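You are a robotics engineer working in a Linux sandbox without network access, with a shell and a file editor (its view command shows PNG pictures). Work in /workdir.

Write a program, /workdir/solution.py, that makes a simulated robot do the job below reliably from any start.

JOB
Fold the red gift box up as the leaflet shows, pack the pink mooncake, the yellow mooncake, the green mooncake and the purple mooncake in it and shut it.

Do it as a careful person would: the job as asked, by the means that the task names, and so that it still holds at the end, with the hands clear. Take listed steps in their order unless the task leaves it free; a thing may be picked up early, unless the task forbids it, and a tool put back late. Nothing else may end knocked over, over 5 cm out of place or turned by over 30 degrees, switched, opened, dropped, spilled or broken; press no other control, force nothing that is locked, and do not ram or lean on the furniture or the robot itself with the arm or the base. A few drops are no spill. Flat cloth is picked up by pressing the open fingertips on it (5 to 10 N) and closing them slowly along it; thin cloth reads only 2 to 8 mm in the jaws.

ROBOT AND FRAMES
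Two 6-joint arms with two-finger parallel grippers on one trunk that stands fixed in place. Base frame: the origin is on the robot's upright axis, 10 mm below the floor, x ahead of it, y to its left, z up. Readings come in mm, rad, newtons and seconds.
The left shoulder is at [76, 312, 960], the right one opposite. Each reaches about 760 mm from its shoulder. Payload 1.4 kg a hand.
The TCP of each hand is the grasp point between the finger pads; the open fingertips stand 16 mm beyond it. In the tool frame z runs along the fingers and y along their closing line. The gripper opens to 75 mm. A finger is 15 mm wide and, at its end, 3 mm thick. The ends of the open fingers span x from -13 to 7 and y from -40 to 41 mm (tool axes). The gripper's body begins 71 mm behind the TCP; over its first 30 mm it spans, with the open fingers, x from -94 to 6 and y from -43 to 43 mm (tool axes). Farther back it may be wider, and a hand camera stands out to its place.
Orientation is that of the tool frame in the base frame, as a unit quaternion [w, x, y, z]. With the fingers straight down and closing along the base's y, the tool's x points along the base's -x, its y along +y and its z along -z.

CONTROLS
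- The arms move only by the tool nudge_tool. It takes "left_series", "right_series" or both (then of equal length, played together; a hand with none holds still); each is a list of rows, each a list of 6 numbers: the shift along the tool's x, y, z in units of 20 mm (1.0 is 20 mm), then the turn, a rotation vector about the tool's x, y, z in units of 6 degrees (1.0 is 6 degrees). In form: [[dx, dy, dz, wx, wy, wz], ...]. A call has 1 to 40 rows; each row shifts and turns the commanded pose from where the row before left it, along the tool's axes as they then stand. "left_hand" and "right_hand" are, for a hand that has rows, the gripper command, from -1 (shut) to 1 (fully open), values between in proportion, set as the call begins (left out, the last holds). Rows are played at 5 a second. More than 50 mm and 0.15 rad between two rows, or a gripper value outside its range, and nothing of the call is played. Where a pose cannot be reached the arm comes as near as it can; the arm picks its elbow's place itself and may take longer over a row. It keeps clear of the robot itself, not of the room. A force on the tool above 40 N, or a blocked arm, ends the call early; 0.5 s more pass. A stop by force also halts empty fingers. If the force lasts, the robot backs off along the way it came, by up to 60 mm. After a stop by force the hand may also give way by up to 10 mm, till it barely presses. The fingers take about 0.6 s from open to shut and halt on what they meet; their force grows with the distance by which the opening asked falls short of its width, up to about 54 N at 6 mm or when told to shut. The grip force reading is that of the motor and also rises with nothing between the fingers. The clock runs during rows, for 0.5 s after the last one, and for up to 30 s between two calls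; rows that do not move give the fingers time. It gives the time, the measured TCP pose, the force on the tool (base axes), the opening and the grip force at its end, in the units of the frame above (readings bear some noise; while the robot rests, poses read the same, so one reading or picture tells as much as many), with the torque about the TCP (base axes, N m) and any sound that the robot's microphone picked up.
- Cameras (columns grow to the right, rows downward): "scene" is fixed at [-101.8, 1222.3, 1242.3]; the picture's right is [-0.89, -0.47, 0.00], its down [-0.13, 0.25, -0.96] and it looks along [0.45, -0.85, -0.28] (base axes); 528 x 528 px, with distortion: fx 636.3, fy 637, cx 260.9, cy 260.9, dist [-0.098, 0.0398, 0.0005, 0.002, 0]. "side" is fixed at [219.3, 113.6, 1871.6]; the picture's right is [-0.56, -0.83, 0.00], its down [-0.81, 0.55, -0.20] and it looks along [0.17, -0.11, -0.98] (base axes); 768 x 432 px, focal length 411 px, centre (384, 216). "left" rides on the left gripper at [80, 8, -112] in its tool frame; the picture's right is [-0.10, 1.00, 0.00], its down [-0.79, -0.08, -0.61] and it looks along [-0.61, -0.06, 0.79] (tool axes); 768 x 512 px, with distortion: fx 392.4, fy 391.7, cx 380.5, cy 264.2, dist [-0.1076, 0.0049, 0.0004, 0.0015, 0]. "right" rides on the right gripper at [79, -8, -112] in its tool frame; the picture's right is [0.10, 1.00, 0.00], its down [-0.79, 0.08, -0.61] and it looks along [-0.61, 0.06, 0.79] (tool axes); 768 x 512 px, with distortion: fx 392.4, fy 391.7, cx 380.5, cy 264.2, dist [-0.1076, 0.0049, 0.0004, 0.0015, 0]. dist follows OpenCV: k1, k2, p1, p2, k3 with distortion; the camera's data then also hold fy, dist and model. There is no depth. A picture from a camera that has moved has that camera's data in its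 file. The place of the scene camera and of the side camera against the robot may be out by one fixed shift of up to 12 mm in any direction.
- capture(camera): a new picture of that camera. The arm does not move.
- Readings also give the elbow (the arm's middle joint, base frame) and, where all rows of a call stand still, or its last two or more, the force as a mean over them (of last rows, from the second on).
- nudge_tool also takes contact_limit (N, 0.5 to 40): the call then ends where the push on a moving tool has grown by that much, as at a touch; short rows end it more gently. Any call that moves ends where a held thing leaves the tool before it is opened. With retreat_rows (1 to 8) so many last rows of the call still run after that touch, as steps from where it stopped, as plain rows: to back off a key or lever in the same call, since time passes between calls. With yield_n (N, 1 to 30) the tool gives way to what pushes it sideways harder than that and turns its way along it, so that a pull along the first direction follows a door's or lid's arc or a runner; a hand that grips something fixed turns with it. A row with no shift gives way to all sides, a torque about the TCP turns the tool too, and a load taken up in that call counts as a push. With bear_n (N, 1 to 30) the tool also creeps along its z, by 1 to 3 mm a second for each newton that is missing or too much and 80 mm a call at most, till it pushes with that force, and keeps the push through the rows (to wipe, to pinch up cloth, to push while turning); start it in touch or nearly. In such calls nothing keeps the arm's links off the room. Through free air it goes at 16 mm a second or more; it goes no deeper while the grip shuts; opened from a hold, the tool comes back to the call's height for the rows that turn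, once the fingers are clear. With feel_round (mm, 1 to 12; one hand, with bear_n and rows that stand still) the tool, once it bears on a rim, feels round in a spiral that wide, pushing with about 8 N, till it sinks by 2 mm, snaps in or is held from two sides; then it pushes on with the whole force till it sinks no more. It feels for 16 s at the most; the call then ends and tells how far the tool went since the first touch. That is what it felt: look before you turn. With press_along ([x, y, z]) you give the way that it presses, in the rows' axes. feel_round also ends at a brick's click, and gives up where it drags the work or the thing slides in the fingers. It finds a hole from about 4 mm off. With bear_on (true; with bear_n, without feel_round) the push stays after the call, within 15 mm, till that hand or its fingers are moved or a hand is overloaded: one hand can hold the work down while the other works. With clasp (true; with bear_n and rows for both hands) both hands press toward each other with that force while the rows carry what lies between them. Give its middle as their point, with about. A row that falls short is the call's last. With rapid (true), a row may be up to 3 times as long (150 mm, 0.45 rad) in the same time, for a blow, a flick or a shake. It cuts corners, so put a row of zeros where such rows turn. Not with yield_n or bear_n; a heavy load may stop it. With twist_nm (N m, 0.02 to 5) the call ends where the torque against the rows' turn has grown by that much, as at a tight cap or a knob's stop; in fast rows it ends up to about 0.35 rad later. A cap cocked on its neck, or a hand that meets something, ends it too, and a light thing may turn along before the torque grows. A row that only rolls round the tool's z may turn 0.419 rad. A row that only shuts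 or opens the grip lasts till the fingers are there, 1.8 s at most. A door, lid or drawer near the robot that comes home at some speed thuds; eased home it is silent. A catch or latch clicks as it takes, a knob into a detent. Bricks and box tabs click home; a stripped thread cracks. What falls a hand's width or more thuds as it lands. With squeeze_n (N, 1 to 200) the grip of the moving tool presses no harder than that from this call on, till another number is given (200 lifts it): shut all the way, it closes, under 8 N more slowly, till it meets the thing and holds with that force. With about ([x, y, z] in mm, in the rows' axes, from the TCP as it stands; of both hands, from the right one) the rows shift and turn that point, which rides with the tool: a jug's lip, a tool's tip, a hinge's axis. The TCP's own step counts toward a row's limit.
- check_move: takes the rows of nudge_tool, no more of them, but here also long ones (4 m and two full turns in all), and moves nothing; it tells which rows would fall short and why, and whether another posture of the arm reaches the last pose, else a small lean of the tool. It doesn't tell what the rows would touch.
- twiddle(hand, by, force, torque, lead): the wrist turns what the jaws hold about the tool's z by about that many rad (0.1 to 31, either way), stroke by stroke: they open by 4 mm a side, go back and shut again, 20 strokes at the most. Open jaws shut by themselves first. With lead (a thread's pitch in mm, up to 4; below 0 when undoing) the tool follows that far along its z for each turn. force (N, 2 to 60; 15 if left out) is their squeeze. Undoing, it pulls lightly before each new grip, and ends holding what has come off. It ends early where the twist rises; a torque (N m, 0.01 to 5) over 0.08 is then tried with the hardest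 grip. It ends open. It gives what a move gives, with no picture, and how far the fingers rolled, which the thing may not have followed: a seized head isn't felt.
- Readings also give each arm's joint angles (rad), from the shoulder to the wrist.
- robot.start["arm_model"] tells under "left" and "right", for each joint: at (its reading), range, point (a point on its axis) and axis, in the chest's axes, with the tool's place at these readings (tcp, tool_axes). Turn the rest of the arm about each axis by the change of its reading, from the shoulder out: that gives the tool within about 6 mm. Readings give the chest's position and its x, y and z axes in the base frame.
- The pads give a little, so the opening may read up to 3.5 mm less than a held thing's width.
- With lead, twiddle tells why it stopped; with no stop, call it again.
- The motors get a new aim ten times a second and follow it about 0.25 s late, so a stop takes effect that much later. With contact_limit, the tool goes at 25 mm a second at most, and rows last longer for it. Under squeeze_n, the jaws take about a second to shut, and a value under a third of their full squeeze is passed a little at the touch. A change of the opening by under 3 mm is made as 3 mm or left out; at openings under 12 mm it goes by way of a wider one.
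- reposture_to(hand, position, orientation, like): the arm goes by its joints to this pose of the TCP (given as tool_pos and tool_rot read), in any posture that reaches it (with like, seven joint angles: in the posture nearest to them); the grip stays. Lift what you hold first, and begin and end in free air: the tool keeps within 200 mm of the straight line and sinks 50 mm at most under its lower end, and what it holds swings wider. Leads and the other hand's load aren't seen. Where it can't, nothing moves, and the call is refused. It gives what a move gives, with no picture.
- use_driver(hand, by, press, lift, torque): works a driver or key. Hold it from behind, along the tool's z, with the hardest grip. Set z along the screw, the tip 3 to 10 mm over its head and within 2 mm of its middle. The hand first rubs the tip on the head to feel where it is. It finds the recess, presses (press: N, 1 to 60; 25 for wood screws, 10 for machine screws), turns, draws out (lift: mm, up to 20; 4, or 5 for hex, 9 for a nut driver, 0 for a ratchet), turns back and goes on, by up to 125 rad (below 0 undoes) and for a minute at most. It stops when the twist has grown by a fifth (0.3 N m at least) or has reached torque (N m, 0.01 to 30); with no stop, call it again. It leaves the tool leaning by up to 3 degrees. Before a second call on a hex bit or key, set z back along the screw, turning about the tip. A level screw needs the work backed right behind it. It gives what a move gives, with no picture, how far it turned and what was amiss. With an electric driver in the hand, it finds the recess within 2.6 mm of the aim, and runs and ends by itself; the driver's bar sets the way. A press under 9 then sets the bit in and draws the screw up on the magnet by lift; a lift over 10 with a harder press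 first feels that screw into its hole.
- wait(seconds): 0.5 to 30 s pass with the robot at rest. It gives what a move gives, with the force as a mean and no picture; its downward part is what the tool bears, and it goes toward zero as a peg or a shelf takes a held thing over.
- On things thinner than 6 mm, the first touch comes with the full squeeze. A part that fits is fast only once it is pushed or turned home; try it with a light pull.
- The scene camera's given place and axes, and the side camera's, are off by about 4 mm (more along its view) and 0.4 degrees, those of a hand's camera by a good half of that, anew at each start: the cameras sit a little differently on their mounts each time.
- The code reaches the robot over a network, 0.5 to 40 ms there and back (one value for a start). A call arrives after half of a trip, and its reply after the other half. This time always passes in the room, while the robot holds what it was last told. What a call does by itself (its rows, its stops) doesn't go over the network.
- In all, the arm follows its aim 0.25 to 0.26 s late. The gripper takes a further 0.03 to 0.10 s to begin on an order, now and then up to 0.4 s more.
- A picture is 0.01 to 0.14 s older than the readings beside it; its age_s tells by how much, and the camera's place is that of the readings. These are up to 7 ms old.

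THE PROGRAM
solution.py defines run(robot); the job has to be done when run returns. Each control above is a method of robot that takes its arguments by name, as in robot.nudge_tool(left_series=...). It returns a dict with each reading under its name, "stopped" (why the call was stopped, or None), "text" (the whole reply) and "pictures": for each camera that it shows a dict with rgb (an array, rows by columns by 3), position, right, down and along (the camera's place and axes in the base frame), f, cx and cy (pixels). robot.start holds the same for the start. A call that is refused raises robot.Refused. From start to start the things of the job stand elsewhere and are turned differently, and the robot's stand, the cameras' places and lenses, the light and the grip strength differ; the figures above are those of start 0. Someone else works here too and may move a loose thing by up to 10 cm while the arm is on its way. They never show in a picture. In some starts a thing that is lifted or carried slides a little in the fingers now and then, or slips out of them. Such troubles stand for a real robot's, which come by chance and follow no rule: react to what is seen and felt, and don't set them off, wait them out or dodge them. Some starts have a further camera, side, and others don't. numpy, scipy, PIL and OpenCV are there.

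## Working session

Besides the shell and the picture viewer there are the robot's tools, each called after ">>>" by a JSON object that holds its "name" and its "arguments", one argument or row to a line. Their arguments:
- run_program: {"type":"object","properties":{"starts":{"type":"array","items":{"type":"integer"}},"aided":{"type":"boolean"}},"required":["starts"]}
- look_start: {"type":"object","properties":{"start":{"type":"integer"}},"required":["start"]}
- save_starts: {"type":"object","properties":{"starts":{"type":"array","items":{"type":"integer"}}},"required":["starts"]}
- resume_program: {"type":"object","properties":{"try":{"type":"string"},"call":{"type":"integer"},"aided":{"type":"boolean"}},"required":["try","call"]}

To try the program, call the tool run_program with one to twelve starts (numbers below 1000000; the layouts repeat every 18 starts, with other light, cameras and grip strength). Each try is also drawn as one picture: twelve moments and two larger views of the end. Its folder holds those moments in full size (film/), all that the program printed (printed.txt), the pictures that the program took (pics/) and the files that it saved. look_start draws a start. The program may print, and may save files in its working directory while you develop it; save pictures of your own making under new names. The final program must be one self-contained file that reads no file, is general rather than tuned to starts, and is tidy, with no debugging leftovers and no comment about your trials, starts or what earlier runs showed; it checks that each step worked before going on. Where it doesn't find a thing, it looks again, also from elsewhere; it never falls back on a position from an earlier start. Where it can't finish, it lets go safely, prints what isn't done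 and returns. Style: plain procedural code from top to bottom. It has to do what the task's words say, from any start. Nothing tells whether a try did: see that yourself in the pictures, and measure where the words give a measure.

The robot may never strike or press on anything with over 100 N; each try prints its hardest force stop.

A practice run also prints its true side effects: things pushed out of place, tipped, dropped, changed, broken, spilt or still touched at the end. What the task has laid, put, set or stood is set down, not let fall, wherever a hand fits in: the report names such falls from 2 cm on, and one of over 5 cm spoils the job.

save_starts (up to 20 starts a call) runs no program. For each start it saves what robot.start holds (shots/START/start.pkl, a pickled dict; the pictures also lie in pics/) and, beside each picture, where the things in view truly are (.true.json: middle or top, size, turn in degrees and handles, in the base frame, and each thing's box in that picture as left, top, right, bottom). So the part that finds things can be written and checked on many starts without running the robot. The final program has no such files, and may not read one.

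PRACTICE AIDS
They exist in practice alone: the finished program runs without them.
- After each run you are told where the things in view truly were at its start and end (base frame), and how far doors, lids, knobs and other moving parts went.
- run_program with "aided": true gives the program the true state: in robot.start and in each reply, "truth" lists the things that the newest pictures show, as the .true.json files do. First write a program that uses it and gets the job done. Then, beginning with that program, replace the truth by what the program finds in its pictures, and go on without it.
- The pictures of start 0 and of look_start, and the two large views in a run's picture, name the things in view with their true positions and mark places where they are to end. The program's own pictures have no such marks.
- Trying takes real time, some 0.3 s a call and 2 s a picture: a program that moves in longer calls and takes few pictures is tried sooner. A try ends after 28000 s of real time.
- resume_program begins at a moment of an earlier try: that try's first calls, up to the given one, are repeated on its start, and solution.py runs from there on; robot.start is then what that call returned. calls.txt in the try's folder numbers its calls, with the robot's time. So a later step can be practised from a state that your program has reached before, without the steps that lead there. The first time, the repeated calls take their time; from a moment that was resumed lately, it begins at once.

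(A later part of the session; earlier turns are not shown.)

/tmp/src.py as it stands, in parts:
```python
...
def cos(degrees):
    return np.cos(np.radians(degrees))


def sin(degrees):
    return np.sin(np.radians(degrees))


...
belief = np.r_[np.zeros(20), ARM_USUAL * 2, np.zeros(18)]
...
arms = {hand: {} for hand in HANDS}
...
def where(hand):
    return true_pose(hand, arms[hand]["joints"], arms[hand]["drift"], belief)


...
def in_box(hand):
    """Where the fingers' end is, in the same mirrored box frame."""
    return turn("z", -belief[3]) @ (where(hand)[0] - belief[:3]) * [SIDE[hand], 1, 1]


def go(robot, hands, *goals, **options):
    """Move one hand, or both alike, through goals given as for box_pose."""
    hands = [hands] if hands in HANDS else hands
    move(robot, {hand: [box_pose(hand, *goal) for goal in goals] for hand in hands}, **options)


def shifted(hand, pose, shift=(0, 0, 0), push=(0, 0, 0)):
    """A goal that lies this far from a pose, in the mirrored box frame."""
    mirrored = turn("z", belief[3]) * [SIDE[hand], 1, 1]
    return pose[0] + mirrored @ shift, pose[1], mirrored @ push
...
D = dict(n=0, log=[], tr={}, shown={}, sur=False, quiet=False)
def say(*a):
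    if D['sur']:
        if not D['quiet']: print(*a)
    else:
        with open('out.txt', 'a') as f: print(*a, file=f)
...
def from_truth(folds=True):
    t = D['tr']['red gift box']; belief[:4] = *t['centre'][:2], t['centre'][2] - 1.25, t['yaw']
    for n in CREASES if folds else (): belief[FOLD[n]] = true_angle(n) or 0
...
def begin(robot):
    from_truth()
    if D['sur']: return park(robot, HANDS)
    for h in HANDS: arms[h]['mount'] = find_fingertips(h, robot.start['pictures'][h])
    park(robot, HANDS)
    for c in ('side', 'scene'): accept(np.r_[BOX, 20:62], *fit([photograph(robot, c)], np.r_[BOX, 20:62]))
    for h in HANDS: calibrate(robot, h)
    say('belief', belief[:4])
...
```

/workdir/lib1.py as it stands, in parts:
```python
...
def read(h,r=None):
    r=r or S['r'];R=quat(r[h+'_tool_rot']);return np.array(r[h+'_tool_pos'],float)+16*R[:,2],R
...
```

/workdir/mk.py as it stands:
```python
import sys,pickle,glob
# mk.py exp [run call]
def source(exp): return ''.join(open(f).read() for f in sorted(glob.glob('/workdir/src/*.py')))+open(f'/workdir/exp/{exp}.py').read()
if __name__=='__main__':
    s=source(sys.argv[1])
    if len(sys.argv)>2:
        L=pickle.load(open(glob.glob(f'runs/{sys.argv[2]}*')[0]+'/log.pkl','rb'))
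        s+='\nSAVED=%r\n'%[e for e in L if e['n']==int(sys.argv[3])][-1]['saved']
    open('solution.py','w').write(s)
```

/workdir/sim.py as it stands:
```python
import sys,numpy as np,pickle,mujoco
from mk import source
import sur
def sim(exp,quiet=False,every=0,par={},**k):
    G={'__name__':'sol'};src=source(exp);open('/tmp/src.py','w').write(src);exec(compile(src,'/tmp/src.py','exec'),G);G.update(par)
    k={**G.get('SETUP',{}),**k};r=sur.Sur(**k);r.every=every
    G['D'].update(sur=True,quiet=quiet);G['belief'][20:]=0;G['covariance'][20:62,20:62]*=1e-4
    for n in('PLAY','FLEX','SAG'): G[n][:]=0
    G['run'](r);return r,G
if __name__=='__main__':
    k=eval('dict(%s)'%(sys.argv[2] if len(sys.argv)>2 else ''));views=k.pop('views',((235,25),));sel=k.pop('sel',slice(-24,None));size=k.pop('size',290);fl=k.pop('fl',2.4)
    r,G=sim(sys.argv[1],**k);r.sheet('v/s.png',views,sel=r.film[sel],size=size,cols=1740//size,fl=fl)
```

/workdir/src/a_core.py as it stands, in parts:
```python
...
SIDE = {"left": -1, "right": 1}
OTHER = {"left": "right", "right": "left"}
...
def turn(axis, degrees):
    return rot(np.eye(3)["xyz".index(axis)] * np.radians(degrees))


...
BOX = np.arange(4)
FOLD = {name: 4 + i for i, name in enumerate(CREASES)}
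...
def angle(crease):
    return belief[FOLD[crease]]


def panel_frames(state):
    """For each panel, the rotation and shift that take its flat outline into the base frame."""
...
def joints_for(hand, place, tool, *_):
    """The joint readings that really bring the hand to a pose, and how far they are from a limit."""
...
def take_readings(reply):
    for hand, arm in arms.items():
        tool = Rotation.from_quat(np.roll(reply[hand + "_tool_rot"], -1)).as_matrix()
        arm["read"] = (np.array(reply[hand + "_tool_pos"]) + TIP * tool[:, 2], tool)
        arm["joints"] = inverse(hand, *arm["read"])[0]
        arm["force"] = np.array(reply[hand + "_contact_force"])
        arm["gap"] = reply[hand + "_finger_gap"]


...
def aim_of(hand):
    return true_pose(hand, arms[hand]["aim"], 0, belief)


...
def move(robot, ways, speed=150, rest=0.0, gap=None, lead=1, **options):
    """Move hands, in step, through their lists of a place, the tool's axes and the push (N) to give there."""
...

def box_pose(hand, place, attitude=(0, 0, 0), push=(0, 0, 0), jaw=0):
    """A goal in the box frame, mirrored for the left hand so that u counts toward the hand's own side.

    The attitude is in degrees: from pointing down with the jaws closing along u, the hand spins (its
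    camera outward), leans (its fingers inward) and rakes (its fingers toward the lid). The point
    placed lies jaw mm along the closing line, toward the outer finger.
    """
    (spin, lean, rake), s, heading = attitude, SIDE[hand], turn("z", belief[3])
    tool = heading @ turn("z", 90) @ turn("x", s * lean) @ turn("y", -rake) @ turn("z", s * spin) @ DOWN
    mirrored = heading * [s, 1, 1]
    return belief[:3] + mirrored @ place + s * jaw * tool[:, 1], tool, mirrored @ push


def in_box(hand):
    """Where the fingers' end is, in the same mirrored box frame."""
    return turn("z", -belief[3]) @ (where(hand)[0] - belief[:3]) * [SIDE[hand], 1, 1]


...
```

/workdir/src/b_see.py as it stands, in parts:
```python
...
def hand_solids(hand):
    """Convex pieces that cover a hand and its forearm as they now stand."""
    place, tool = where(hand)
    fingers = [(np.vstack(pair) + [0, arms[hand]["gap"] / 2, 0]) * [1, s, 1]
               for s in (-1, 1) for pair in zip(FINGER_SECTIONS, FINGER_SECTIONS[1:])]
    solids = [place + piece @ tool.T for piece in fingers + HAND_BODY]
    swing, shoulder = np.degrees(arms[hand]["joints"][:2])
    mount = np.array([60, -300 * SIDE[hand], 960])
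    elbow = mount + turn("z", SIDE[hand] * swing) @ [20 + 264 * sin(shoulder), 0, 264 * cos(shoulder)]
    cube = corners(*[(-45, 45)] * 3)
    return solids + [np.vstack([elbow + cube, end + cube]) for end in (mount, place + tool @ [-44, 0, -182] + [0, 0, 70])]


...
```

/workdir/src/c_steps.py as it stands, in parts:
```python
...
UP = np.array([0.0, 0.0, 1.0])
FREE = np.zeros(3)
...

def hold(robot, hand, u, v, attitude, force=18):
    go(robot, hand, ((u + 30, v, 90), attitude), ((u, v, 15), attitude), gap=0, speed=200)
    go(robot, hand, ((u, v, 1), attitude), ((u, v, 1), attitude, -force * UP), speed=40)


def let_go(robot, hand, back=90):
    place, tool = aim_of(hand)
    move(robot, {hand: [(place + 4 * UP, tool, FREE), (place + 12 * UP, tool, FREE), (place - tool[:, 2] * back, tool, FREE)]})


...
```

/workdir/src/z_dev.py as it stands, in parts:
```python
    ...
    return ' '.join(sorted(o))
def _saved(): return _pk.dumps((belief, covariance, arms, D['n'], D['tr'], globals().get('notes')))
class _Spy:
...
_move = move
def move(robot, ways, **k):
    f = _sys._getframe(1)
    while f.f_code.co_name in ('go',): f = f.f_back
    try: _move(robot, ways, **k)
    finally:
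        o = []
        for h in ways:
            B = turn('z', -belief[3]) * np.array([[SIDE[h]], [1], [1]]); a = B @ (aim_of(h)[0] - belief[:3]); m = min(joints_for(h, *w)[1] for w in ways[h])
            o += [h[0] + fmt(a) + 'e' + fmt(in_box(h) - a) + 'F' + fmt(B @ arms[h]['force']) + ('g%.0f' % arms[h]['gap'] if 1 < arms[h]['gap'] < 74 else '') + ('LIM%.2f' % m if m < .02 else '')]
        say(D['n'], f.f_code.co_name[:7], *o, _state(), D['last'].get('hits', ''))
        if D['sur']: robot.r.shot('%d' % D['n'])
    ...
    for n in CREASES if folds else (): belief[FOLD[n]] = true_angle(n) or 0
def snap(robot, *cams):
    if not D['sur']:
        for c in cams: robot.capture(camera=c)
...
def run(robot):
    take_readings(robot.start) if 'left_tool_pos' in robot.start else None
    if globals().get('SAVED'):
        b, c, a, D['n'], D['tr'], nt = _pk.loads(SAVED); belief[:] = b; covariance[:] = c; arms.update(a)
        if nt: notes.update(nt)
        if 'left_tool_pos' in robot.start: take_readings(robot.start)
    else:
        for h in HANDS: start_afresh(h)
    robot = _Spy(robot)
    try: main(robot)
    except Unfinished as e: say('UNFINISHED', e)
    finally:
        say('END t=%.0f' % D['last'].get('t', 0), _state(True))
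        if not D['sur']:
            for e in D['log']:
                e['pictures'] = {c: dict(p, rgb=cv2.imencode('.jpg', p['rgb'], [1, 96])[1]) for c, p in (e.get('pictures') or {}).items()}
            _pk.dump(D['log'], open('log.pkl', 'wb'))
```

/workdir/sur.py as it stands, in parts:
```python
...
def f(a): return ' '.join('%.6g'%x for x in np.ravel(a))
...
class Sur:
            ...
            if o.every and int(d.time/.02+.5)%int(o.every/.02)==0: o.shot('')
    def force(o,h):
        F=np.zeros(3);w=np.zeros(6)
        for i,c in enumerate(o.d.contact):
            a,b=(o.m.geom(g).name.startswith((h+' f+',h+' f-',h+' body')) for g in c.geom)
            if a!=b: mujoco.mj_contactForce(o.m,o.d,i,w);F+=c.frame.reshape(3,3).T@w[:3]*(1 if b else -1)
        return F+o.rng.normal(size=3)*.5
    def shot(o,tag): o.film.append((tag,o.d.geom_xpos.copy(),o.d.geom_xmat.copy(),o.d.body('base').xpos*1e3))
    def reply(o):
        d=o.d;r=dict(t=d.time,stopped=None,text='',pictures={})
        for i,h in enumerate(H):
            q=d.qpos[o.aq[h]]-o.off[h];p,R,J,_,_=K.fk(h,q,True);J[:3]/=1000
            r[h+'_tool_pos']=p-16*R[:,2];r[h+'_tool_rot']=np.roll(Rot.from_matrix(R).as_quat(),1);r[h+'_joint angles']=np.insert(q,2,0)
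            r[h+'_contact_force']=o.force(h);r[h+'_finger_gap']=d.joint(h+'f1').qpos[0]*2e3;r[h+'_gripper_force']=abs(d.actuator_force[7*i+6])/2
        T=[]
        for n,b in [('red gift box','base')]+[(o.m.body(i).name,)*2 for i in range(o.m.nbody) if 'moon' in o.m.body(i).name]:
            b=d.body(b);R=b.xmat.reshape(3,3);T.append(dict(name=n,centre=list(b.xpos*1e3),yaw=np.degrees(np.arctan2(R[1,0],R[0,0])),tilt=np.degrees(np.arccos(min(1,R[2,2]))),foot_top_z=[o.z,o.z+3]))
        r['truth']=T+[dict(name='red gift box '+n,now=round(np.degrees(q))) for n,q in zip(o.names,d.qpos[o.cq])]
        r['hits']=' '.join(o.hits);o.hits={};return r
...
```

```bash
cd /workdir && cat > exp/g4.py <<'E'
def curl(robot,h,edge,inward,att,top,sq=9):
    """att(t): attitude when rolled by t degrees toward the inner finger."""
    edge,inward=np.array([*edge,0.]),np.array([*inward,0.])
    c=edge+34*inward
    go(robot,h,(c+80*UP,att(-2)),(c+14*UP,att(-2)),gap=75,rest=.4,squeeze_n=200)
    go(robot,h,(c-1*UP,att(-2)),speed=30)
    c=in_box(h);c[2]=1
    def note():
        p,R=where(h);y=R[:,1]*np.sign(R[:,1]@shifted(h,(p,R),push=inward)[2])
        say('     roll %.1f torque %.2f grip %.1f gap %.1f'%(-np.degrees(np.arcsin(y[2])),np.cross(y,UP)@D['last'].get(h+'_wrist_torque',FREE),D['last'][h+'_gripper_force'],arms[h]['gap']))
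    for t in (-3.5,-2): go(robot,h,(c,att(t),-14*UP));note()
    go(robot,h,(c,att(-2),-14*UP),gap=62,squeeze_n=sq,rest=1);note()
    for t in (0,2,5,9,15,22,top):
        go(robot,h,(c+36*inward-36*(cos(t+2)*inward-sin(t+2)*UP),att(t),-14*UP));note()
    go(robot,h,(c+36*inward-36*(cos(t+2)*inward-sin(t+2)*UP),att(t),-14*UP),rest=1)
    go(robot,h,(c+36*inward-36*(cos(t+2)*inward-sin(t+2)*UP),att(t)),gap=75,squeeze_n=200)
    let_go(robot,h)
def main(robot):
    if not globals().get('SAVED'): begin(robot)
    b=belief[:4].copy();from_truth();OFF=b-belief[:4];belief[:4]=b
    curl(robot,'right',(45,-122.7),(0,1),lambda t:(90,5,-t),30)
    from_truth(False);belief[:4]+=OFF
    curl(robot,'right',(210.3,0),(-1,0),lambda t:(0,-t,10),28)
E
python3 mk.py g4 014_start6 39; python3 sim.py g4 "pose=(420,0,-90),sel=slice(-12,None)" | tail -2
```

```text
UNFINISHED the right hand cannot reach far enough
END t=18 FW=10 RGB=420,0,741/-90
```

>>> {"name": "resume_program", "arguments": {
  "try": "014_start6",
  "call": 39,
  "aided": true
}}

```text
start 6: the program ran to its end; ended at 95 s after 30 calls; force stops 0; side effects: none; picture: runs/023_start6/film.png
truly, at the start (base frame, mm): red gift box middle [415.0, -82.0, 733.0], turned -81.0 degrees; pink mooncake middle [655.0, -297.0, 744.0], turned 113.0 degrees; red gift box inside top [419.0, -81.0, 735.0], turned -81.0 degrees; yellow mooncake middle [468.0, -390.0, 744.0], turned 42.0 degrees; green mooncake middle [372.0, 247.0, 744.0], turned 126.0 degrees; purple mooncake middle [613.0, 218.0, 744.0], turned -167.0 degrees; red gift box left inner wall middle [386.0, 97.0, 733.0], turned to 0.0 degrees (shut 90.0, open 0.0); red gift box left front ear middle [306.0, 15.0, 733.0], turned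 to -0.0 degrees (shut 90.0, open 0.0); red gift box left wall top middle [391.0, 66.0, 733.0], turned to 0.0 degrees (shut 90.0, open 0.0); red gift box left outer wall middle [396.0, 34.0, 733.0], turned to 0.0 degrees (shut 90.0, open 0.0); red gift box front wall middle [323.0, -97.0, 733.0], turned to 0.0 degrees (shut 90.0, open 0.0); red gift box right front ear middle [343.0, -209.0, 733.0], turned to -0.0 degrees (shut 90.0, open 0.0); red gift box left back ear middle [487.0, 45.0, 733.0], turned to 0.0 degrees (shut 90.0, open 0.0); red gift box right outer wall middle [434.0, -198.0, 733.0], turned to 0.0 degrees (shut 90.0, open 0.0); red gift box right wall top middle [439.0, -230.0, 733.0], turned to 0.0 degrees (shut 90.0, open 0.0); red gift box right inner wall middle [444.0, -261.0, 733.0], turned to 0.0 degrees (shut 90.0, open 0.0)
truly, at the end (base frame, mm): red gift box middle [414.0, -83.0, 734.0], turned -81.0 degrees; pink mooncake middle [655.0, -297.0, 744.0], turned 113.0 degrees; red gift box inside top [418.0, -82.0, 735.0], turned -81.0 degrees; yellow mooncake middle [468.0, -390.0, 744.0], turned 42.0 degrees; green mooncake middle [372.0, 247.0, 744.0], turned 126.0 degrees; purple mooncake middle [613.0, 218.0, 744.0], turned -167.0 degrees; red gift box right outer wall middle [432.0, -199.0, 734.0], turned to -0.0 degrees (shut 90.0, open 0.0); red gift box right wall top middle [437.0, -231.0, 734.0], turned to 1.3 degrees (shut 90.0, open 0.0); red gift box right inner wall middle [442.0, -263.0, 734.0], turned to -1.1 degrees (shut 90.0, open 0.0); red gift box right front ear middle [341.0, -210.0, 736.0], turned to 0.0 degrees (shut 90.0, open 0.0); red gift box right back ear middle [522.0, -181.0, 734.0], turned to 0.0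 degrees (shut 90.0, open 0.0); red gift box front wall middle [322.0, -98.0, 736.0], turned to 4.8 degrees (shut 90.0, open 0.0); red gift box back wall middle [506.0, -68.0, 734.0], turned to -0.0 degrees (shut 90.0, open 0.0); red gift box right lid wing middle [613.0, -151.0, 734.0], turned to 0.0 degrees (shut 90.0, open 0.0); red gift box lid middle [596.0, -54.0, 734.0], turned to 0.0 degrees (shut 90.0, open 0.0); red gift box left outer wall middle [395.0, 33.0, 734.0], turned to 0.0 degrees (shut 90.0, open 0.0)
truly, parts that move: red gift box left inner wall turns from 90 (shut) to 0 (open) degrees: 0 at the start, 0 to 0 on the way, 0 at the end; red gift box left front ear turns from 90 (shut) to 0 (open) degrees: -0 at the start, -0 to -0 on the way, 0 at the end; red gift box left wall top turns from 90 (shut) to 0 (open) degrees: 0 at the start, 0 to 0 on the way, 0 at the end; red gift box left outer wall turns from 90 (shut) to 0 (open) degrees: 0 at the start, 0 to 0 on the way, 0 at the end; red gift box front wall turns from 90 (shut) to 0 (open) degrees: 0 at the start, 0 to 17.8 on the way, 4.8 at the end; red gift box right front ear turns from 90 (shut) to 0 (open) degrees: -0 at the start, -0 to -0 on the way, 0 at the end; red gift box left back ear turns from 90 (shut) to 0 (open) degrees: 0 at the start, 0 to 0 on the way, 0 at the end; red gift box right outer wall turns from 90 (shut) to 0 (open) degrees: 0 at the start, 0 to 0 on the way, -0 at the end
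```

```bash
cd /workdir && ./o
```

```text
== runs/023_start6
40 curl r(45 -89 14)e(-3 -2 -1)F(1 1 1) GM=372,247,744/126 PM=613,218,744/-167 PM=655,-297,744/113 RGB=415,-82,733/-81 YM=468,-390,744/42 
41 curl r(45 -89 -1)e(-2 -3 4)F(0 -1 7)  
42 curl r(43 -92 1)e(0 -2 2)F(-1 2 13) RGB=415,-82,734/-81 
     roll -3.4 torque -0.54 grip 0.0 gap 74.8
43 curl r(43 -92 1)e(-1 1 2)F(-1 -5 17) RGB=415,-82,733/-81 
     roll -2.1 torque 0.59 grip 0.1 gap 74.9
44 curl r(43 -92 1)e(-1 2 2)F(0 -4 18)g64 RGB=414,-82,734/-81 
     roll -1.9 torque 0.61 grip 9.8 gap 63.6
45 curl r(43 -92 2)e(-1 2 2)F(-2 -5 16)g64 FW=2 
     roll -0.8 torque 0.60 grip 10.2 gap 63.5
46 curl r(43 -91 4)e(-1 2 1)F(-1 -5 16)g63 FW=4 
     roll 1.1 torque 0.65 grip 9.6 gap 63.4
47 curl r(43 -91 5)e(-1 3 1)F(-1 -5 14)g63 FW=7 RGB=414,-82,733/-81 
     roll 3.8 torque 0.61 grip 8.9 gap 63.3
48 curl r(43 -91 8)e(-1 3 0)F(-2 -5 15)g63 FW=12 
     roll 7.8 torque 0.69 grip 8.2 gap 63.2
49 curl r(43 -90 12)e(-2 3 -1)F(0 -4 13)g63 FW=18 
     roll 13.4 torque 0.62 grip 6.1 gap 62.9
50 curl r(43 -88 16)e(-1 5 -2)F(0 -4 15)g61 FW=5 RGB=414,-82,734/-81 
     roll 20.3 torque 0.35 grip 0.2 gap 61.2
51 curl r(43 -86 20)e(-1 5 -4)F(0 -4 14)g61  
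     roll 28.1 torque 0.23 grip 0.1 gap 61.1
52 curl r(43 -86 20)e(-1 4 -4)F(1 -5 13)g61  
53 curl r(43 -86 20)e(0 -3 3)F(2 -2 2)  
54 let_go r(37 4 76)e(1 4 2)F(0 -4 0)LIM-0.20  
55 curl r(176 0 14)e(3 -3 -1)F(-1 -1 1)  
56 curl r(176 0 -1)e(2 -2 4)F(0 -1 2)  
57 curl r(179 -2 1)e(1 -1 -1)F(-3 2 12) RGB=413,-82,734/-81 
     roll -2.2 torque -0.49 grip 0.1 gap 74.8
58 curl r(179 -2 1)e(1 -3 -1)F(0 1 12)  
     roll -2.0 torque 0.19 grip 0.0 gap 74.7
59 curl r(179 -2 1)e(2 -2 0)F(2 1 14)g62 RGB=414,-83,734/-81 RWT=1 
     roll -1.6 torque 0.41 grip 4.7 gap 61.9
60 curl r(179 -2 2)e(2 -2 -1)F(1 -1 13)g62 RIW=1 
     roll -0.6 torque 0.45 grip 5.0 gap 61.9
61 curl r(178 -2 4)e(2 -2 -2)F(2 -1 14)g62 RIW=2 RWT=2 
     roll 1.3 torque 0.42 grip 4.3 gap 61.8
62 curl r(178 -2 5)e(2 -2 -2)F(2 0 13)g62 RIW=3 RWT=4 
     roll 4.1 torque 0.44 grip 3.6 gap 61.7
63 curl r(178 -2 8)e(1 -1 -2)F(2 1 13)g62 RIW=5 RWT=6 
     roll 7.8 torque 0.35 grip 3.6 gap 61.6
64 curl r(177 -2 12)e(0 1 -1)F(2 -2 14)g61 RIW=9 RWT=9 
     roll 14.0 torque 0.42 grip 2.5 gap 61.4
65 curl r(176 -2 16)e(0 0 -2)F(2 -2 15)g61 RIW=12 RWT=13 
     roll 20.7 torque 0.36 grip 0.2 gap 61.2
66 curl r(174 -2 19)e(0 1 -2)F(3 -2 15)g61 RIW=14 RWT=17 
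     roll 26.4 torque 0.31 grip 0.1 gap 61.0
67 curl r(174 -2 19)e(0 1 -2)F(1 -2 15)g60 RIW=-1 RWT=1 
68 curl r(174 -2 19)e(6 1 4)F(2 0 4)  
69 let_go r(132 -18 97)e(1 5 2)F(-1 -1 0)  
END t=96 FW=5 GM=372,247,744/126 PM=613,218,744/-167 PM=655,-297,744/113 RGB=414,-83,734/-81 RIW=-1 RWT=1 YM=468,-390,744/42
```

```bash
cd /workdir && python3 - <<'E'
s=open('src/c_steps.py').read()
a=s.index('def hold(');
s=s[:a]+'''def reach(hand, goals):
    return min(joints_for(hand, *box_pose(hand, *goal))[1] for goal in goals)


def hold(robot, hand, u, v, attitude, push=(0, 0, -20)):
    go(robot, hand, ((u + 10, v, 100), attitude), ((u, v, 15), attitude), gap=0, speed=200, rest=0.2)
    go(robot, hand, ((u, v, 1), attitude), speed=35)
    move(robot, {hand: [shifted(hand, where(hand), push=push)]}, lead=0)


def let_go(robot, hand, shift=(20, 0, 100)):
    pose = where(hand)
    move(robot, {hand: [shifted(hand, pose, way) for way in (3 * UP, 12 * UP, shift)]})


def curl(robot, hand, edge, inward, attitude, roll):
    """Bend up a flap that lies flat: one finger pins the card past its crease, the other lifts its edge.

    attitude(a) is the hand's attitude when it has rolled by a degrees over the pinning finger.
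    """
    inward = np.array([*inward, 0.0])
    middle = [*edge, 0] + 33 * inward
    go(robot, hand, (middle + 70 * UP, attitude(-2)), (middle + 14 * UP, attitude(-2)), gap=75, rest=0.4)
    middle[:2] += (middle - in_box(hand))[:2] * 0.6
    go(robot, hand, (middle - UP, attitude(-2)), speed=30)
    middle = in_box(hand) * [1, 1, 0] + UP
    go(robot, hand, (middle, attitude(-3.5), -15 * UP))
    for level in np.arange(-2.6, 0.5, 0.6):
        go(robot, hand, (middle, attitude(level), -15 * UP))
        if np.cross(shifted(hand, where(hand), push=inward)[2], UP) @ arms[hand]["torque"] > -0.1:
            break
    go(robot, hand, (middle, attitude(level), -15 * UP), gap=0, squeeze_n=8, rest=0.6)
    pin = middle + (arms[hand]["gap"] / 2 + 7) * inward
    go(robot, hand, *[(pin + (arms[hand]["gap"] / 2 + 7) * (sin(a + 2) * UP - cos(a + 2) * inward), attitude(a), -15 * UP)
                      for a in np.linspace(0, roll, 9)], rest=1.6)
    move(robot, {hand: [(*aim_of(hand), -10 * UP)]}, gap=75, squeeze_n=200)
    let_go(robot, hand, 50 * UP - 25 * inward)


def on_panel(hand, panel, spot, angles, clear=0.0):
    """A spot just outside a panel, and the way that folds it, with creases at these angles (mirrored box frame)."""
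    state = belief.copy()
    state[BOX] = 0
    state[[FOLD[name] for name in angles]] = list(angles.values())
    rotation, shift = panel_frames(state)[panel]
    mirror = np.array([SIDE[hand], 1, 1])
    return (rotation @ (mirror * [*spot, -clear]) + shift) * mirror, rotation[:, 2] * mirror


def front_wall(robot, hand):
    refresh()
    curl(robot, hand, (45, -122.7), (0, 1), lambda a: (90, 5, -a), 30)
    refresh()
    attitude, name = (90, 20, 20), "front wall"
    def edge(a, force):
        return on_panel(hand, name, (60, -122.7), {name: a})[0] + [0, 0, -10], attitude, (0, force, 0)
    def face(a, force):
        place, normal = on_panel(hand, name, (60, -112), {name: a}, 4)
        return place, (90, 20, np.interp(a, (80, 140), (20, 5))), normal * force
    go(robot, hand, ((60, -135, 60), attitude), gap=0)
    hold(robot, OTHER[hand], 70, 20, (90, 40, 0), (0, -2, -22))
    start = max(angle(name), 11)
    go(robot, hand, (edge(start, 0)[0] + [0, -10, 12], attitude))
    go(robot, hand, (edge(start, 0)[0] + [0, -8, 0], attitude), edge(start, 2), edge(start, 5), speed=35)
    go(robot, hand, *[edge(a, 5) for a in (25, 40, 55, 70)], *[face(a, 4.5) for a in (85, 100, 115, 130, 145)], speed=60, rest=2)
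    go(robot, hand, *[face(a, 0) for a in (130, 100, 75, 55)], ((60, -105, 90), attitude), speed=100)
    let_go(robot, OTHER[hand], (100, 0, 120))


def back_wall(robot, hand):
    refresh()
    rake = next((r for r in (15, 25, 35) if reach(hand, [((90, 195, 18), (0, -26, r)), ((93, 195, 0), (0, 0, r))]) > 0.08), 42)
    say('rake', rake)
    curl(robot, hand, (126.6, 195), (-1, 0), lambda a: (0, -a, rake), 26)
    refresh()
    wing, name = hand + " lid wing", "back wall"
    def edge(a, force, lift=0):
        place, normal = on_panel(hand, wing, (116, 195), {name: a}, 9)
        return place, (0, 48, np.interp(a, (0, 90), (20, 0))), normal * lift + [-force, 0, 0]
    def face(a, force, spot=(60, 114), panel=name):
        place, normal = on_panel(hand, panel, spot, {name: a}, 6)
        return place, (0, 45, 0), normal * force
    go(robot, hand, (edge(0, 0)[0] + [25, 0, 50], (0, 48, 20)), gap=0)
    hold(robot, OTHER[hand], 70, 0, (90, 45, 0), (-1, 1, -20))
    go(robot, hand, (edge(0, 0)[0] + [20, 0, 14], (0, 48, 20)))
    go(robot, hand, (edge(0, 0)[0] + [10, 0, 0], (0, 48, 20)), edge(0, 1), edge(0, 3), speed=35)
    go(robot, hand, *[edge(a, 3, 1.5) for a in (5, 15, 30, 45, 60)], *[edge(a, 1, 1.5) for a in (75, 90, 105)], speed=80)
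    snap(robot, 'scene', hand)
    go(robot, hand, face(105, 2, (80, 160), 'lid'), face(105, 4), face(120, 4), face(135, 4), speed=70, rest=2)
    snap(robot, 'scene', hand)
    go(robot, hand, face(120, 0), face(100, 0), face(80, 0), ((170, 90, 70), (0, 45, 0)))
    let_go(robot, OTHER[hand], (100, 0, 120))
'''
open('src/c_steps.py','w').write(s)
s=open('src/a_core.py').read()
s=s.replace('''        arm["gap"] = reply''','''        arm["torque"] = np.array(reply[hand + "_wrist_torque"])
        arm["gap"] = reply''')
open('src/a_core.py','w').write(s)
s=open('src/z_dev.py').read()
s=s.replace('''    try: _move(robot, ways, **k)
''','''    n = len(list(ways.values())[0])
    if D.get('split') and n > 1 and f.f_code.co_name in D['split']:
        for i in range(n): move(robot, {h: w[i:i + 1] for h, w in ways.items()}, **dict(k, rest=k.get('rest', 0) * (i == n - 1)))
        return
    try: _move(robot, ways, **k)
''')
s=s.replace("def snap(","""def refresh():
    if 'off' not in D:
        b = belief[:4].copy(); from_truth(); D['off'] = b - belief[:4]
    z = belief[2]; from_truth(); belief[:4] += D['off']; belief[2] = z
def snap(""")
s=s.replace("D['tr'], globals().get('notes'))","dict(D['tr'], off={'off': D['off']}) if 'off' in D else D['tr'], globals().get('notes'))").replace("        if nt: notes.update(nt)\n","        if nt: notes.update(nt)\n        D.update(D['tr'].pop('off', {}))\n")
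open('src/z_dev.py','w').write(s)
s=open('sur.py').read()
s=s.replace("r[h+'_contact_force']=o.force(h);","r[h+'_contact_force'],r[h+'_wrist_torque']=o.force(h,r[h+'_tool_pos']/1e3);")
s=s.replace("def force(o,h):\n        F=np.zeros(3)","def force(o,h,p):\n        F=np.zeros(3);T=np.zeros(3)").replace("F+=c.frame.reshape(3,3).T@w[:3]*(1 if b else -1)","g=c.frame.reshape(3,3).T@w[:3]*(1 if b else -1);F+=g;T+=np.cross(c.pos-p,g)").replace("return F+o.rng.normal(size=3)*.5","return F+o.rng.normal(size=3)*.5,T")
s=s.replace("mu=.5","mu=.33")
open('sur.py','w').write(s)
E
cat > exp/h1.py <<'E'
def main(robot):
    if not globals().get('SAVED'): begin(robot)
    D['split']=('front_wall','back_wall')
    front_wall(robot,'right')
    go(robot,'right',((120,0,120),(45,10,10)))
    back_wall(robot,'right')
    snap(robot,'scene')
E
python3 sim.py h1 "pose=(415,-82,-81),sel=slice(-24,None),stiff=1.3" | tail -36 | cut -c1-170
```

```text
12 hold l(70 20 15)e(3 0 -2)F(0 0 -1)  
13 hold l(70 20 1)e(-1 2 4)F(0 -1 3) RGB=423,-82,741/-80 Lf+0~B Lf-0~B
14 hold l(69 22 5)e(0 0 0)F(2 0 24)  Lf+0~B Lf-0~B
15 front_w r(60 -131 16)e(1 -3 -2)F(0 0 1)  Lf+0~B Lf-0~B
16 move r(60 -129 4)e(2 -5 -1)F(2 -7 15)  Lf+0~B Lf-0~B Rf+0~table
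17 move r(60 -121 4)e(2 -13 -1)F(2 -9 13) RGB=423,-81,741/-80 Rf+0~table Lf+0~B Lf-0~B
18 move r(60 -121 4)e(2 -13 -1)F(1 -11 14)  Rf+0~table Lf+0~B Lf-0~B
19 move r(60 -117 16)e(1 4 3)F(1 -5 2) FW=24 RGB=426,-81,741/-79 Rf+0~table Lf+0~B Lf-0~B Rf-0~FW
20 move r(60 -109 29)e(2 9 6)F(2 -2 -1) FW=44 RGB=427,-81,741/-78 Lf+0~B Lf-0~B Rf-0~FW
21 move r(60 -98 39)e(2 18 10)F(2 -2 -3) FW=65 RGB=429,-80,741/-77 Lf+0~B Lf-0~B Rf-0~FW
22 move r(60 -84 46)e(2 17 8)F(0 -5 3) FW=78 Lf+0~B Lf-0~B Rf-0~FW
23 move r(60 -72 49)e(2 14 7)F(1 -3 2) FW=87 RGB=430,-81,741/-77 Lf+0~B Lf-0~B Rf-0~FW
24 move r(60 -60 49)e(2 13 6)F(2 -3 -1) FW=98 RGB=430,-81,741/-76 Lf+0~B Lf-0~B Rf-0~FW
25 move r(60 -47 46)e(2 13 6)F(1 -3 4) FW=109 RGB=432,-81,741/-75 Lf+0~B Lf-0~B Rf-0~FW
26 move r(60 -36 41)e(2 14 7)F(1 -3 5) FW=122 RGB=433,-80,741/-75 Lf+0~B Lf-0~B Rf-0~FW
27 move r(60 -27 32)e(0 16 7)F(1 -1 5) FW=134 RGB=435,-80,741/-73 Lf+0~B Lf-0~B Rf-0~FW Rf+0~FW
28 move r(60 -36 41)e(2 -3 1)F(1 -1 3) FW=99 RGB=436,-79,741/-73 Lf+0~B Lf-0~B Rf-0~FW
29 move r(60 -60 49)e(0 -2 0)F(1 0 0) FW=76 Lf+0~B Lf-0~B Rf-0~FW
30 move r(60 -80 47)e(0 -2 0)F(0 -1 1) RGB=435,-79,741/-73 Lf+0~B Lf-0~B
31 move r(60 -95 38)e(0 -1 0)F(0 0 0)  Lf+0~B Lf-0~B
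32 move r(60 -105 90)e(-1 2 2)F(0 2 -1)  Lf+0~B Lf-0~B
33 let_go l(171 22 125)e(-2 3 2)F(0 0 0)  Lf+0~B Lf-0~B
34 main r(120 0 120)e(-1 2 0)F(-1 -1 1)  
rake 35
35 curl r(94 195 14)e(0 -2 -4)F(1 -1 -1)  
36 curl r(94 196 -1)e(0 -2 7)F(-2 -4 4)  Rf-0~table
37 curl r(93 194 1)e(0 0 5)F(-1 -1 17)  Rf-0~table
38 curl r(93 194 1)e(0 0 5)F(0 0 16) RGB=434,-79,741/-73 Rf-0~table Rf+0~L
39 curl r(93 194 1)e(0 0 5)F(1 -1 16)  Rf-0~table Rf+0~L
40 curl r(93 194 1)e(0 0 5)F(2 0 15)g70 RGB=435,-79,741/-73 Rf-0~table Rf+0~L Rf-0~RLW
41 curl r(88 194 21)e(1 -1 0)F(1 0 15)g62 RLW=35 Rf-0~table Rf+0~L Rf-0~RLW
42 curl r(88 194 21)e(19 -10 3)F(1 -2 14)g63 RGB=421,-70,741/-69 RLW=0 Rf-0~RLW Rf+0~RLW
43 let_go r(133 184 73)e(1 0 1)F(1 0 -1) RGB=421,-71,741/-70 RLW=15 Rf+0~RLW
43 back_wa r(156 185 73)e(1 0 1)F(1 0 -1)LIM-0.78  Rf+0~RLW
UNFINISHED the right hand cannot reach far enough
END t=62 FW=76 RGB=421,-71,741/-70 RLW=15
```

```bash
cd /workdir && python3 - <<'E'
s=open('src/a_core.py').read()
s=s.replace('''def box_pose(''','''def sole(tool):
    """How far the lowest corner of the shut fingers' end lies below its middle."""
    return np.array([0, 0, 5.5 * abs(tool[2, 0]) + 3 * abs(tool[2, 1])])


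def box_pose(''').replace("mirrored @ place + s * jaw * tool[:, 1], tool","mirrored @ place + s * jaw * tool[:, 1] + sole(tool), tool")
s=s.replace('''    return turn("z", -belief[3]) @ (where(hand)[0] - belief[:3])''','''    place, tool = where(hand)
    return turn("z", -belief[3]) @ (place - sole(tool) - belief[:3])''')
open('src/a_core.py','w').write(s)
s=open('src/z_dev.py').read()
s=s.replace("(aim_of(h)[0] - belief[:3])","(aim_of(h)[0] - sole(aim_of(h)[1]) - belief[:3])")
open('src/z_dev.py','w').write(s)
s=open('src/c_steps.py').read()
s=s.replace('''-10 * UP)]}, gap=75, squeeze_n=200)''','''-10 * UP)]}, gap=min(75, arms[hand]["gap"] + 5), squeeze_n=200)''')
s=s.replace("start = max(angle(name), 11)","start = max(angle(name), 12)").replace("{name: a}, 9)","{name: a}, np.interp(a, (0, 15), (-2, 9)))")
open('src/c_steps.py','w').write(s)
E
cat > exp/h1.py <<'E'
def main(robot):
    if not globals().get('SAVED'): begin(robot)
    D['split']=('front_wall','back_wall')
    front_wall(robot,'right')
    go(robot,'right',((190,0,130),(45,20,10)))
    back_wall(robot,'left')
    snap(robot,'scene')
E
python3 sim.py h1 "pose=(415,-82,-81),sel=slice(-24,None),stiff=1.3" | tail -30 | cut -c1-170;python3 mk.py h1 014_start6 39
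```

```text
15 front_w r(60 -131 16)e(1 -3 -2)F(0 0 1)  Lf+0~B Lf-0~B
16 move r(60 -129 4)e(1 -2 -1)F(0 -1 0)  Lf+0~B Lf-0~B
17 move r(60 -121 4)e(0 0 0)F(1 -4 1) FW=12 Lf+0~B Lf-0~B Rf-0~FW
18 move r(60 -121 4)e(1 1 0)F(0 -4 2) RGB=424,-80,741/-79 Lf+0~B Lf-0~B Rf-0~FW
19 move r(60 -117 16)e(2 4 3)F(2 -6 2) FW=27 RGB=425,-80,741/-79 Lf+0~B Lf-0~B Rf-0~FW
20 move r(60 -109 29)e(3 12 8)F(2 -6 4) FW=50 RGB=426,-80,741/-78 Lf+0~B Lf-0~B Rf-0~FW
21 move r(60 -98 39)e(2 19 10)F(2 -2 -3) FW=70 LBE=1 LLW=1 LOW=1 RGB=427,-80,743/-77 RIW=-1 ROW=-2 RWT=-1 Lf+0~B Lf-0~B Rf-0~FW
22 move r(60 -84 46)e(3 14 5)F(1 -3 -2) FW=77 RGB=428,-80,742/-77 RIW=0 ROW=-1 Lf+0~B Lf-0~B Rf-0~FW
23 move r(60 -72 49)e(5 11 3)F(1 -2 -2) FW=82 LBE=0 LLW=0 LOW=0 RGB=430,-80,741/-75 ROW=0 RWT=0 Lf+0~B Lf-0~B Rf-0~FW
24 move r(60 -60 49)e(6 11 3)F(1 -3 1) FW=92 RGB=432,-80,741/-74 Lf+0~B Lf-0~B Rf-0~FW
25 move r(60 -47 46)e(5 11 4)F(2 -2 4) FW=104 RGB=433,-80,741/-73 Lf+0~B Lf-0~B Rf-0~FW
26 move r(60 -36 41)e(4 12 6)F(1 -3 5) FW=117 RGB=434,-79,741/-73 Lf+0~B Lf-0~B Rf-0~FW
27 move r(60 -27 32)e(2 15 7)F(1 -1 6) FW=131 RGB=436,-79,741/-72 Lf+0~B Lf-0~B Rf-0~FW
28 move r(60 -36 41)e(3 -4 1)F(1 -1 2) FW=96 Lf+0~B Lf-0~B Rf-0~FW
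29 move r(60 -60 49)e(0 -2 0)F(1 0 0) FW=74 Lf+0~B Lf-0~B Rf-0~FW
30 move r(60 -80 47)e(0 -2 0)F(0 -1 1)  Lf+0~B Lf-0~B Rf-0~FW
31 move r(60 -95 38)e(0 -1 0)F(0 0 0)  Lf+0~B Lf-0~B
32 move r(60 -105 90)e(-1 2 2)F(0 2 -1)  Lf+0~B Lf-0~B
33 let_go l(172 21 122)e(-2 3 2)F(0 0 0) RGB=435,-78,741/-72 Lf+0~B Lf-0~B
34 main r(190 0 130)e(1 2 0)F(-1 -1 1)  
rake 42
35 curl l(94 195 14)e(1 -1 -2)F(0 -1 -1)  
36 curl l(93 195 -1)e(1 0 2)F(0 -1 2) RGB=436,-78,741/-72 Lf-0~L Lf+0~table
37 curl l(94 195 1)e(0 0 0)F(-1 2 14)  Lf+0~table Lf-0~L
38 curl l(94 195 1)e(0 -1 0)F(-1 0 15)  Lf+0~table Lf-0~L
39 curl l(94 195 1)e(0 -1 0)F(1 0 14)  Lf+0~table Lf-0~L
40 curl l(94 195 1)e(-1 0 0)F(4 -2 19)g67 LLW=1 RGB=436,-77,741/-72 Lf+0~table Lf-0~L Lf+0~LLW
40 curl l(94 195 1)e(-1 0 0)F(4 -2 19)g67LIM-0.27  Lf+0~table Lf-0~L Lf+0~LLW
UNFINISHED the left hand cannot reach far enough
END t=57 FW=74 LLW=1 RGB=436,-77,741/-72
```

```bash
cd /workdir && sed -i 's/mu=.33/mu=.48/' sur.py && python3 - <<'E'
s=open('src/c_steps.py').read()
s=s.replace("70, 20, (90, 40, 0), (0, -2, -22)","42, 10, (90, 40, 0), (0, -1, -22)").replace("70, 0, (90, 45, 0), (-1, 1, -20)","80, -35, (90, 40, 0), (-1, 1, -22)")
s=s.replace("(90, 20, 20)","(90, 25, 20)").replace("(90, 20, np","(90, 30, np").replace("(60, -1","(55, -1").replace("edge(a, 5) for a in (25, 40, 55, 70)","edge(a, 4) for a in (25, 40, 55, 70)")
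open('src/c_steps.py','w').write(s)
E
cat > exp/h1.py <<'E'
def main(robot):
    if not globals().get('SAVED'): begin(robot)
    D['split']=('front_wall','back_wall')
    back_wall(robot,'left')
    snap(robot,'scene')
    go(robot,'left',((190,-30,100),(45,30,10)))
    front_wall(robot,'right')
    snap(robot,'scene')
E
python3 sim.py h1 "pose=(415,-82,-81),sel=slice(8,56,2),stiff=1.3" | sed -n '9,38p;$p' | cut -c1-170;python3 mk.py h1 014_start6 39
```

```text
8 curl l(100 184 19)e(13 -1 -4)F(2 0 13)g57LIM-0.04 LLW=0 RGB=407,-98,741/-83 Lf+0~LLW Lf-0~LLW
9 let_go l(139 183 66)e(1 0 0)F(1 0 0)g64LIM-0.05 LLW=11 RGB=406,-98,741/-83 Lf-0~LLW
10 back_wa l(140 195 61)e(1 -1 -3)F(0 -1 0)  
11 hold r(80 -35 15)e(1 -3 -2)F(0 0 1)  
12 hold r(80 -35 1)e(0 -4 2)F(2 -1 5)  Rf+0~B Rf-0~B
13 hold r(80 -39 3)e(0 0 0)F(-1 -1 17)  Rf-0~B Rf+0~B
14 back_wa l(135 195 25)e(1 -1 -2)F(0 -1 0) RGB=407,-98,741/-83 Rf+0~B Rf-0~B
15 move l(125 195 11)e(1 -1 -1)F(0 0 1) FW=1 Rf+0~B Rf-0~B
16 move l(115 195 11)e(4 4 0)F(3 1 1) FW=0 LLW=12 RGB=408,-100,741/-84 Rf+0~B Rf-0~B Lf+0~LLW Lf-0~LLW
17 move l(115 195 11)e(0 6 2)F(1 -1 0) LLW=14 RGB=409,-100,741/-85 Rf+0~B Rf-0~B Lf+0~LLW
18 move l(116 194 18)e(-16 3 22)F(1 0 0) LLW=11 RGB=410,-101,741/-85 Rf+0~B Rf-0~B Lf+0~LLW
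19 move l(117 191 34)e(-19 -2 21)F(1 -1 0)  Rf+0~B Rf-0~B
20 move l(117 178 65)e(-17 -5 17)F(0 0 -1) FW=1 Rf+0~B Rf-0~B
21 move l(117 158 93)e(-17 -8 14)F(0 0 0)  Rf+0~B Rf-0~B
22 move l(117 131 114)e(-15 -10 11)F(0 0 -1)  Rf+0~B Rf-0~B
23 move l(117 99 127)e(-7 -9 5)F(0 0 1)  Rf+0~B Rf-0~B
24 move l(117 65 132)e(-5 -9 3)F(0 1 1) RGB=410,-102,741/-85 Rf+0~B Rf-0~B
25 move l(117 32 128)e(-3 -10 0)F(0 0 -1)  Rf+0~B Rf-0~B
26 move l(80 45 96)e(1 -13 -6)F(-1 0 0) FW=0 Rf+0~B Rf-0~B
27 move l(60 57 51)e(4 -29 -12)F(1 0 0)  Rf+0~B Rf-0~B
28 move l(60 44 48)e(6 -28 -14)F(0 1 0) FW=1 Rf+0~B Rf-0~B
29 move l(60 33 41)e(9 -25 -18)F(0 0 0) RGB=410,-103,741/-85 Rf+0~B Rf-0~B
30 move l(60 44 48)e(2 -3 -3)F(0 0 0)  Rf+0~B Rf-0~B
31 move l(60 61 52)e(0 0 -1)F(1 0 0) FW=0 Rf+0~B Rf-0~B
32 move l(60 79 49)e(0 0 -1)F(0 0 0) FW=1 Rf+0~B Rf-0~B
33 move l(170 90 70)e(-1 1 1)F(0 0 0)  Rf+0~B Rf-0~B
34 let_go r(183 -37 123)e(0 2 2)F(-1 -1 1) FW=0 Rf+0~B Rf-0~B
35 main l(190 -30 100)e(0 -1 1)F(-1 -1 -1)  
36 curl r(45 -90 14)e(0 -2 -1)F(-1 0 0)  
37 curl r(45 -89 -1)e(1 -3 3)F(-1 -3 8)  Rf-0~B
END t=92 FW=80 LLW=11 RGB=420,-98,741/-81
```

View /workdir/v/s.png

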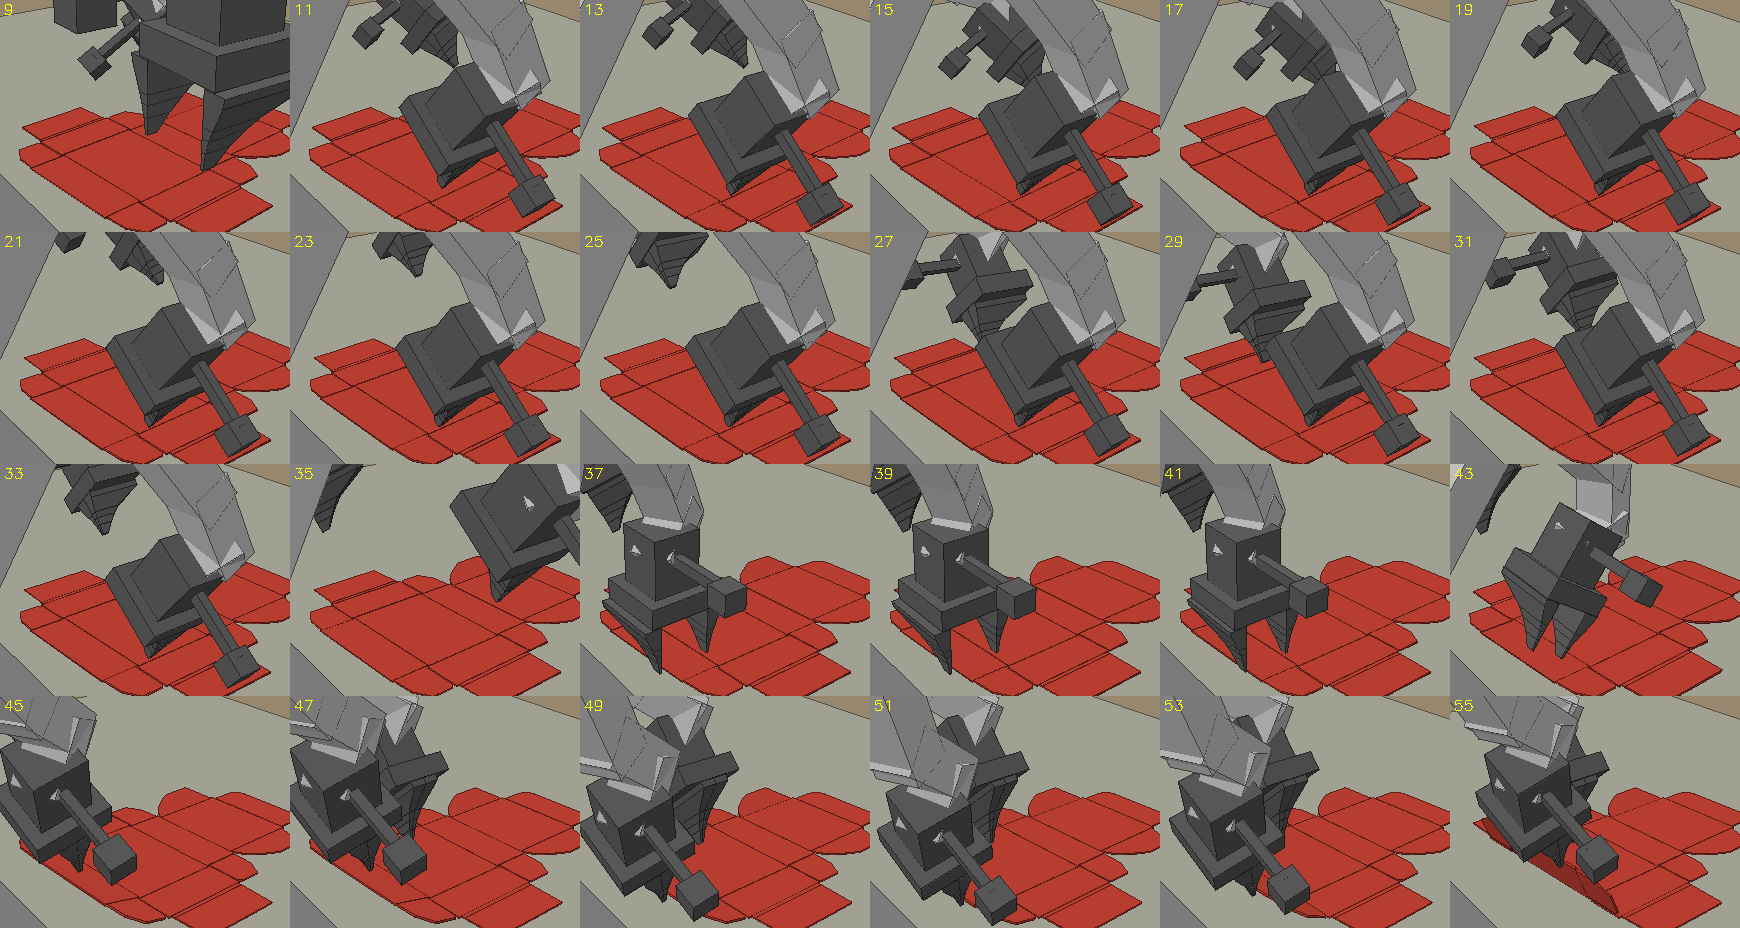

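```bash
cd /workdir && python3 - <<'E'
s=open('src/c_steps.py').read()
s=s.replace('arms[hand]["gap"] + 5), squeeze_n=200)','arms[hand]["gap"] + 5))')
s=s.replace("(116, 195), {name: a}, np.interp(a, (0, 15), (-2, 9)))","(np.interp(a, (0, 90), (122, 112)), 195), {name: a}, 9)")
s=s.replace("return (rotation @ (mirror * [*spot, -clear]) + shift) * mirror, ","return np.maximum((rotation @ (mirror * [*spot, -clear]) + shift) * mirror, (-999, -999, 0.5)), ")
open('src/c_steps.py','w').write(s)
E
python3 sim.py h1 "pose=(415,-82,-81),sel=slice(8,56,2),stiff=1.3" | sed -n '8,36p;$p' | cut -c1-170;python3 mk.py h1 014_start6 39
```

```text
7 curl l(100 184 19)e(-9 9 -7)F(1 3 13)g59LIM-0.19 LLW=30 Lf-0~L Lf+0~LLW
8 curl l(100 184 19)e(-1 5 -5)F(0 0 13)g58LIM-0.04 LLW=10 RGB=413,-87,741/-81 Lf-0~L Lf+0~LLW Lf-0~LLW
9 let_go l(124 190 64)e(1 0 0)F(1 0 0)g64LIM-0.05 LLW=12 Lf-0~L Lf-0~LLW
10 back_wa l(148 195 52)e(1 -1 -2)F(0 -1 0)  
11 hold r(80 -35 15)e(1 -3 -2)F(0 0 1)  
12 hold r(80 -35 1)e(0 -4 2)F(1 -1 4)  Rf+0~B Rf-0~B
13 hold r(80 -39 3)e(0 0 0)F(1 -2 24)  Rf-0~B Rf+0~B
14 back_wa l(143 195 16)e(1 -1 -1)F(0 -1 0) FW=1 Rf+0~B Rf-0~B
15 move l(133 195 2)e(1 -1 -1)F(0 0 1)  Rf+0~B Rf-0~B
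16 move l(123 195 2)e(0 -1 -1)F(2 0 0) FW=0 LLW=11 Rf+0~B Rf-0~B Lf-0~LLW
17 move l(123 195 2)e(-4 1 1)F(3 0 0) LLW=15 RGB=414,-88,741/-82 Rf+0~B Rf-0~B Lf-0~LLW
18 move l(122 194 13)e(-11 3 17)F(1 0 0) BW=3 L=4 LLW=29 RGB=416,-89,741/-83 Rf+0~B Rf-0~B Lf-0~LLW
19 move l(121 191 35)e(-13 1 19)F(1 -1 0) BW=0 FW=1 L=0 LLW=12 RGB=417,-90,741/-83 Rf+0~B Rf-0~B Lf-0~LLW
20 move l(120 178 67)e(-18 -6 17)F(0 0 -1)  Rf+0~B Rf-0~B
21 move l(118 157 93)e(-17 -8 14)F(0 0 0) FW=0 Rf+0~B Rf-0~B
22 move l(116 130 114)e(-15 -10 11)F(0 0 -1) FW=1 Rf+0~B Rf-0~B
23 move l(115 99 127)e(-6 -9 5)F(0 0 1)  Rf+0~B Rf-0~B
24 move l(113 66 132)e(-5 -9 3)F(0 1 1)  Rf+0~B Rf-0~B
25 move l(113 32 128)e(-3 -10 0)F(0 0 -1) FW=0 RGB=417,-91,741/-83 Rf+0~B Rf-0~B
26 move l(80 45 96)e(1 -13 -5)F(0 0 0)  Rf+0~B Rf-0~B
27 move l(60 57 51)e(5 -29 -12)F(1 0 0) FW=1 Rf+0~B Rf-0~B
28 move l(60 44 48)e(7 -28 -14)F(0 1 0) FW=0 Rf+0~B Rf-0~B
29 move l(60 33 41)e(10 -25 -18)F(0 0 0) FW=1 Rf+0~B Rf-0~B
30 move l(60 44 48)e(2 -3 -4)F(0 0 0) FW=0 RGB=417,-92,741/-83 Rf+0~B Rf-0~B
31 move l(60 61 52)e(0 0 -1)F(1 0 0) RGB=418,-92,741/-83 Rf+0~B Rf-0~B
32 move l(60 79 49)e(0 0 -1)F(0 0 0) FW=1 Rf+0~B Rf-0~B
33 move l(170 90 70)e(-1 1 1)F(0 0 0)  Rf+0~B Rf-0~B
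34 let_go r(183 -37 123)e(0 2 2)F(-1 -1 1) FW=0 Rf+0~B Rf-0~B
35 main l(190 -30 100)e(0 -1 1)F(0 -1 -1)  
END t=93 FW=80 LLW=12 RGB=422,-88,741/-80
```

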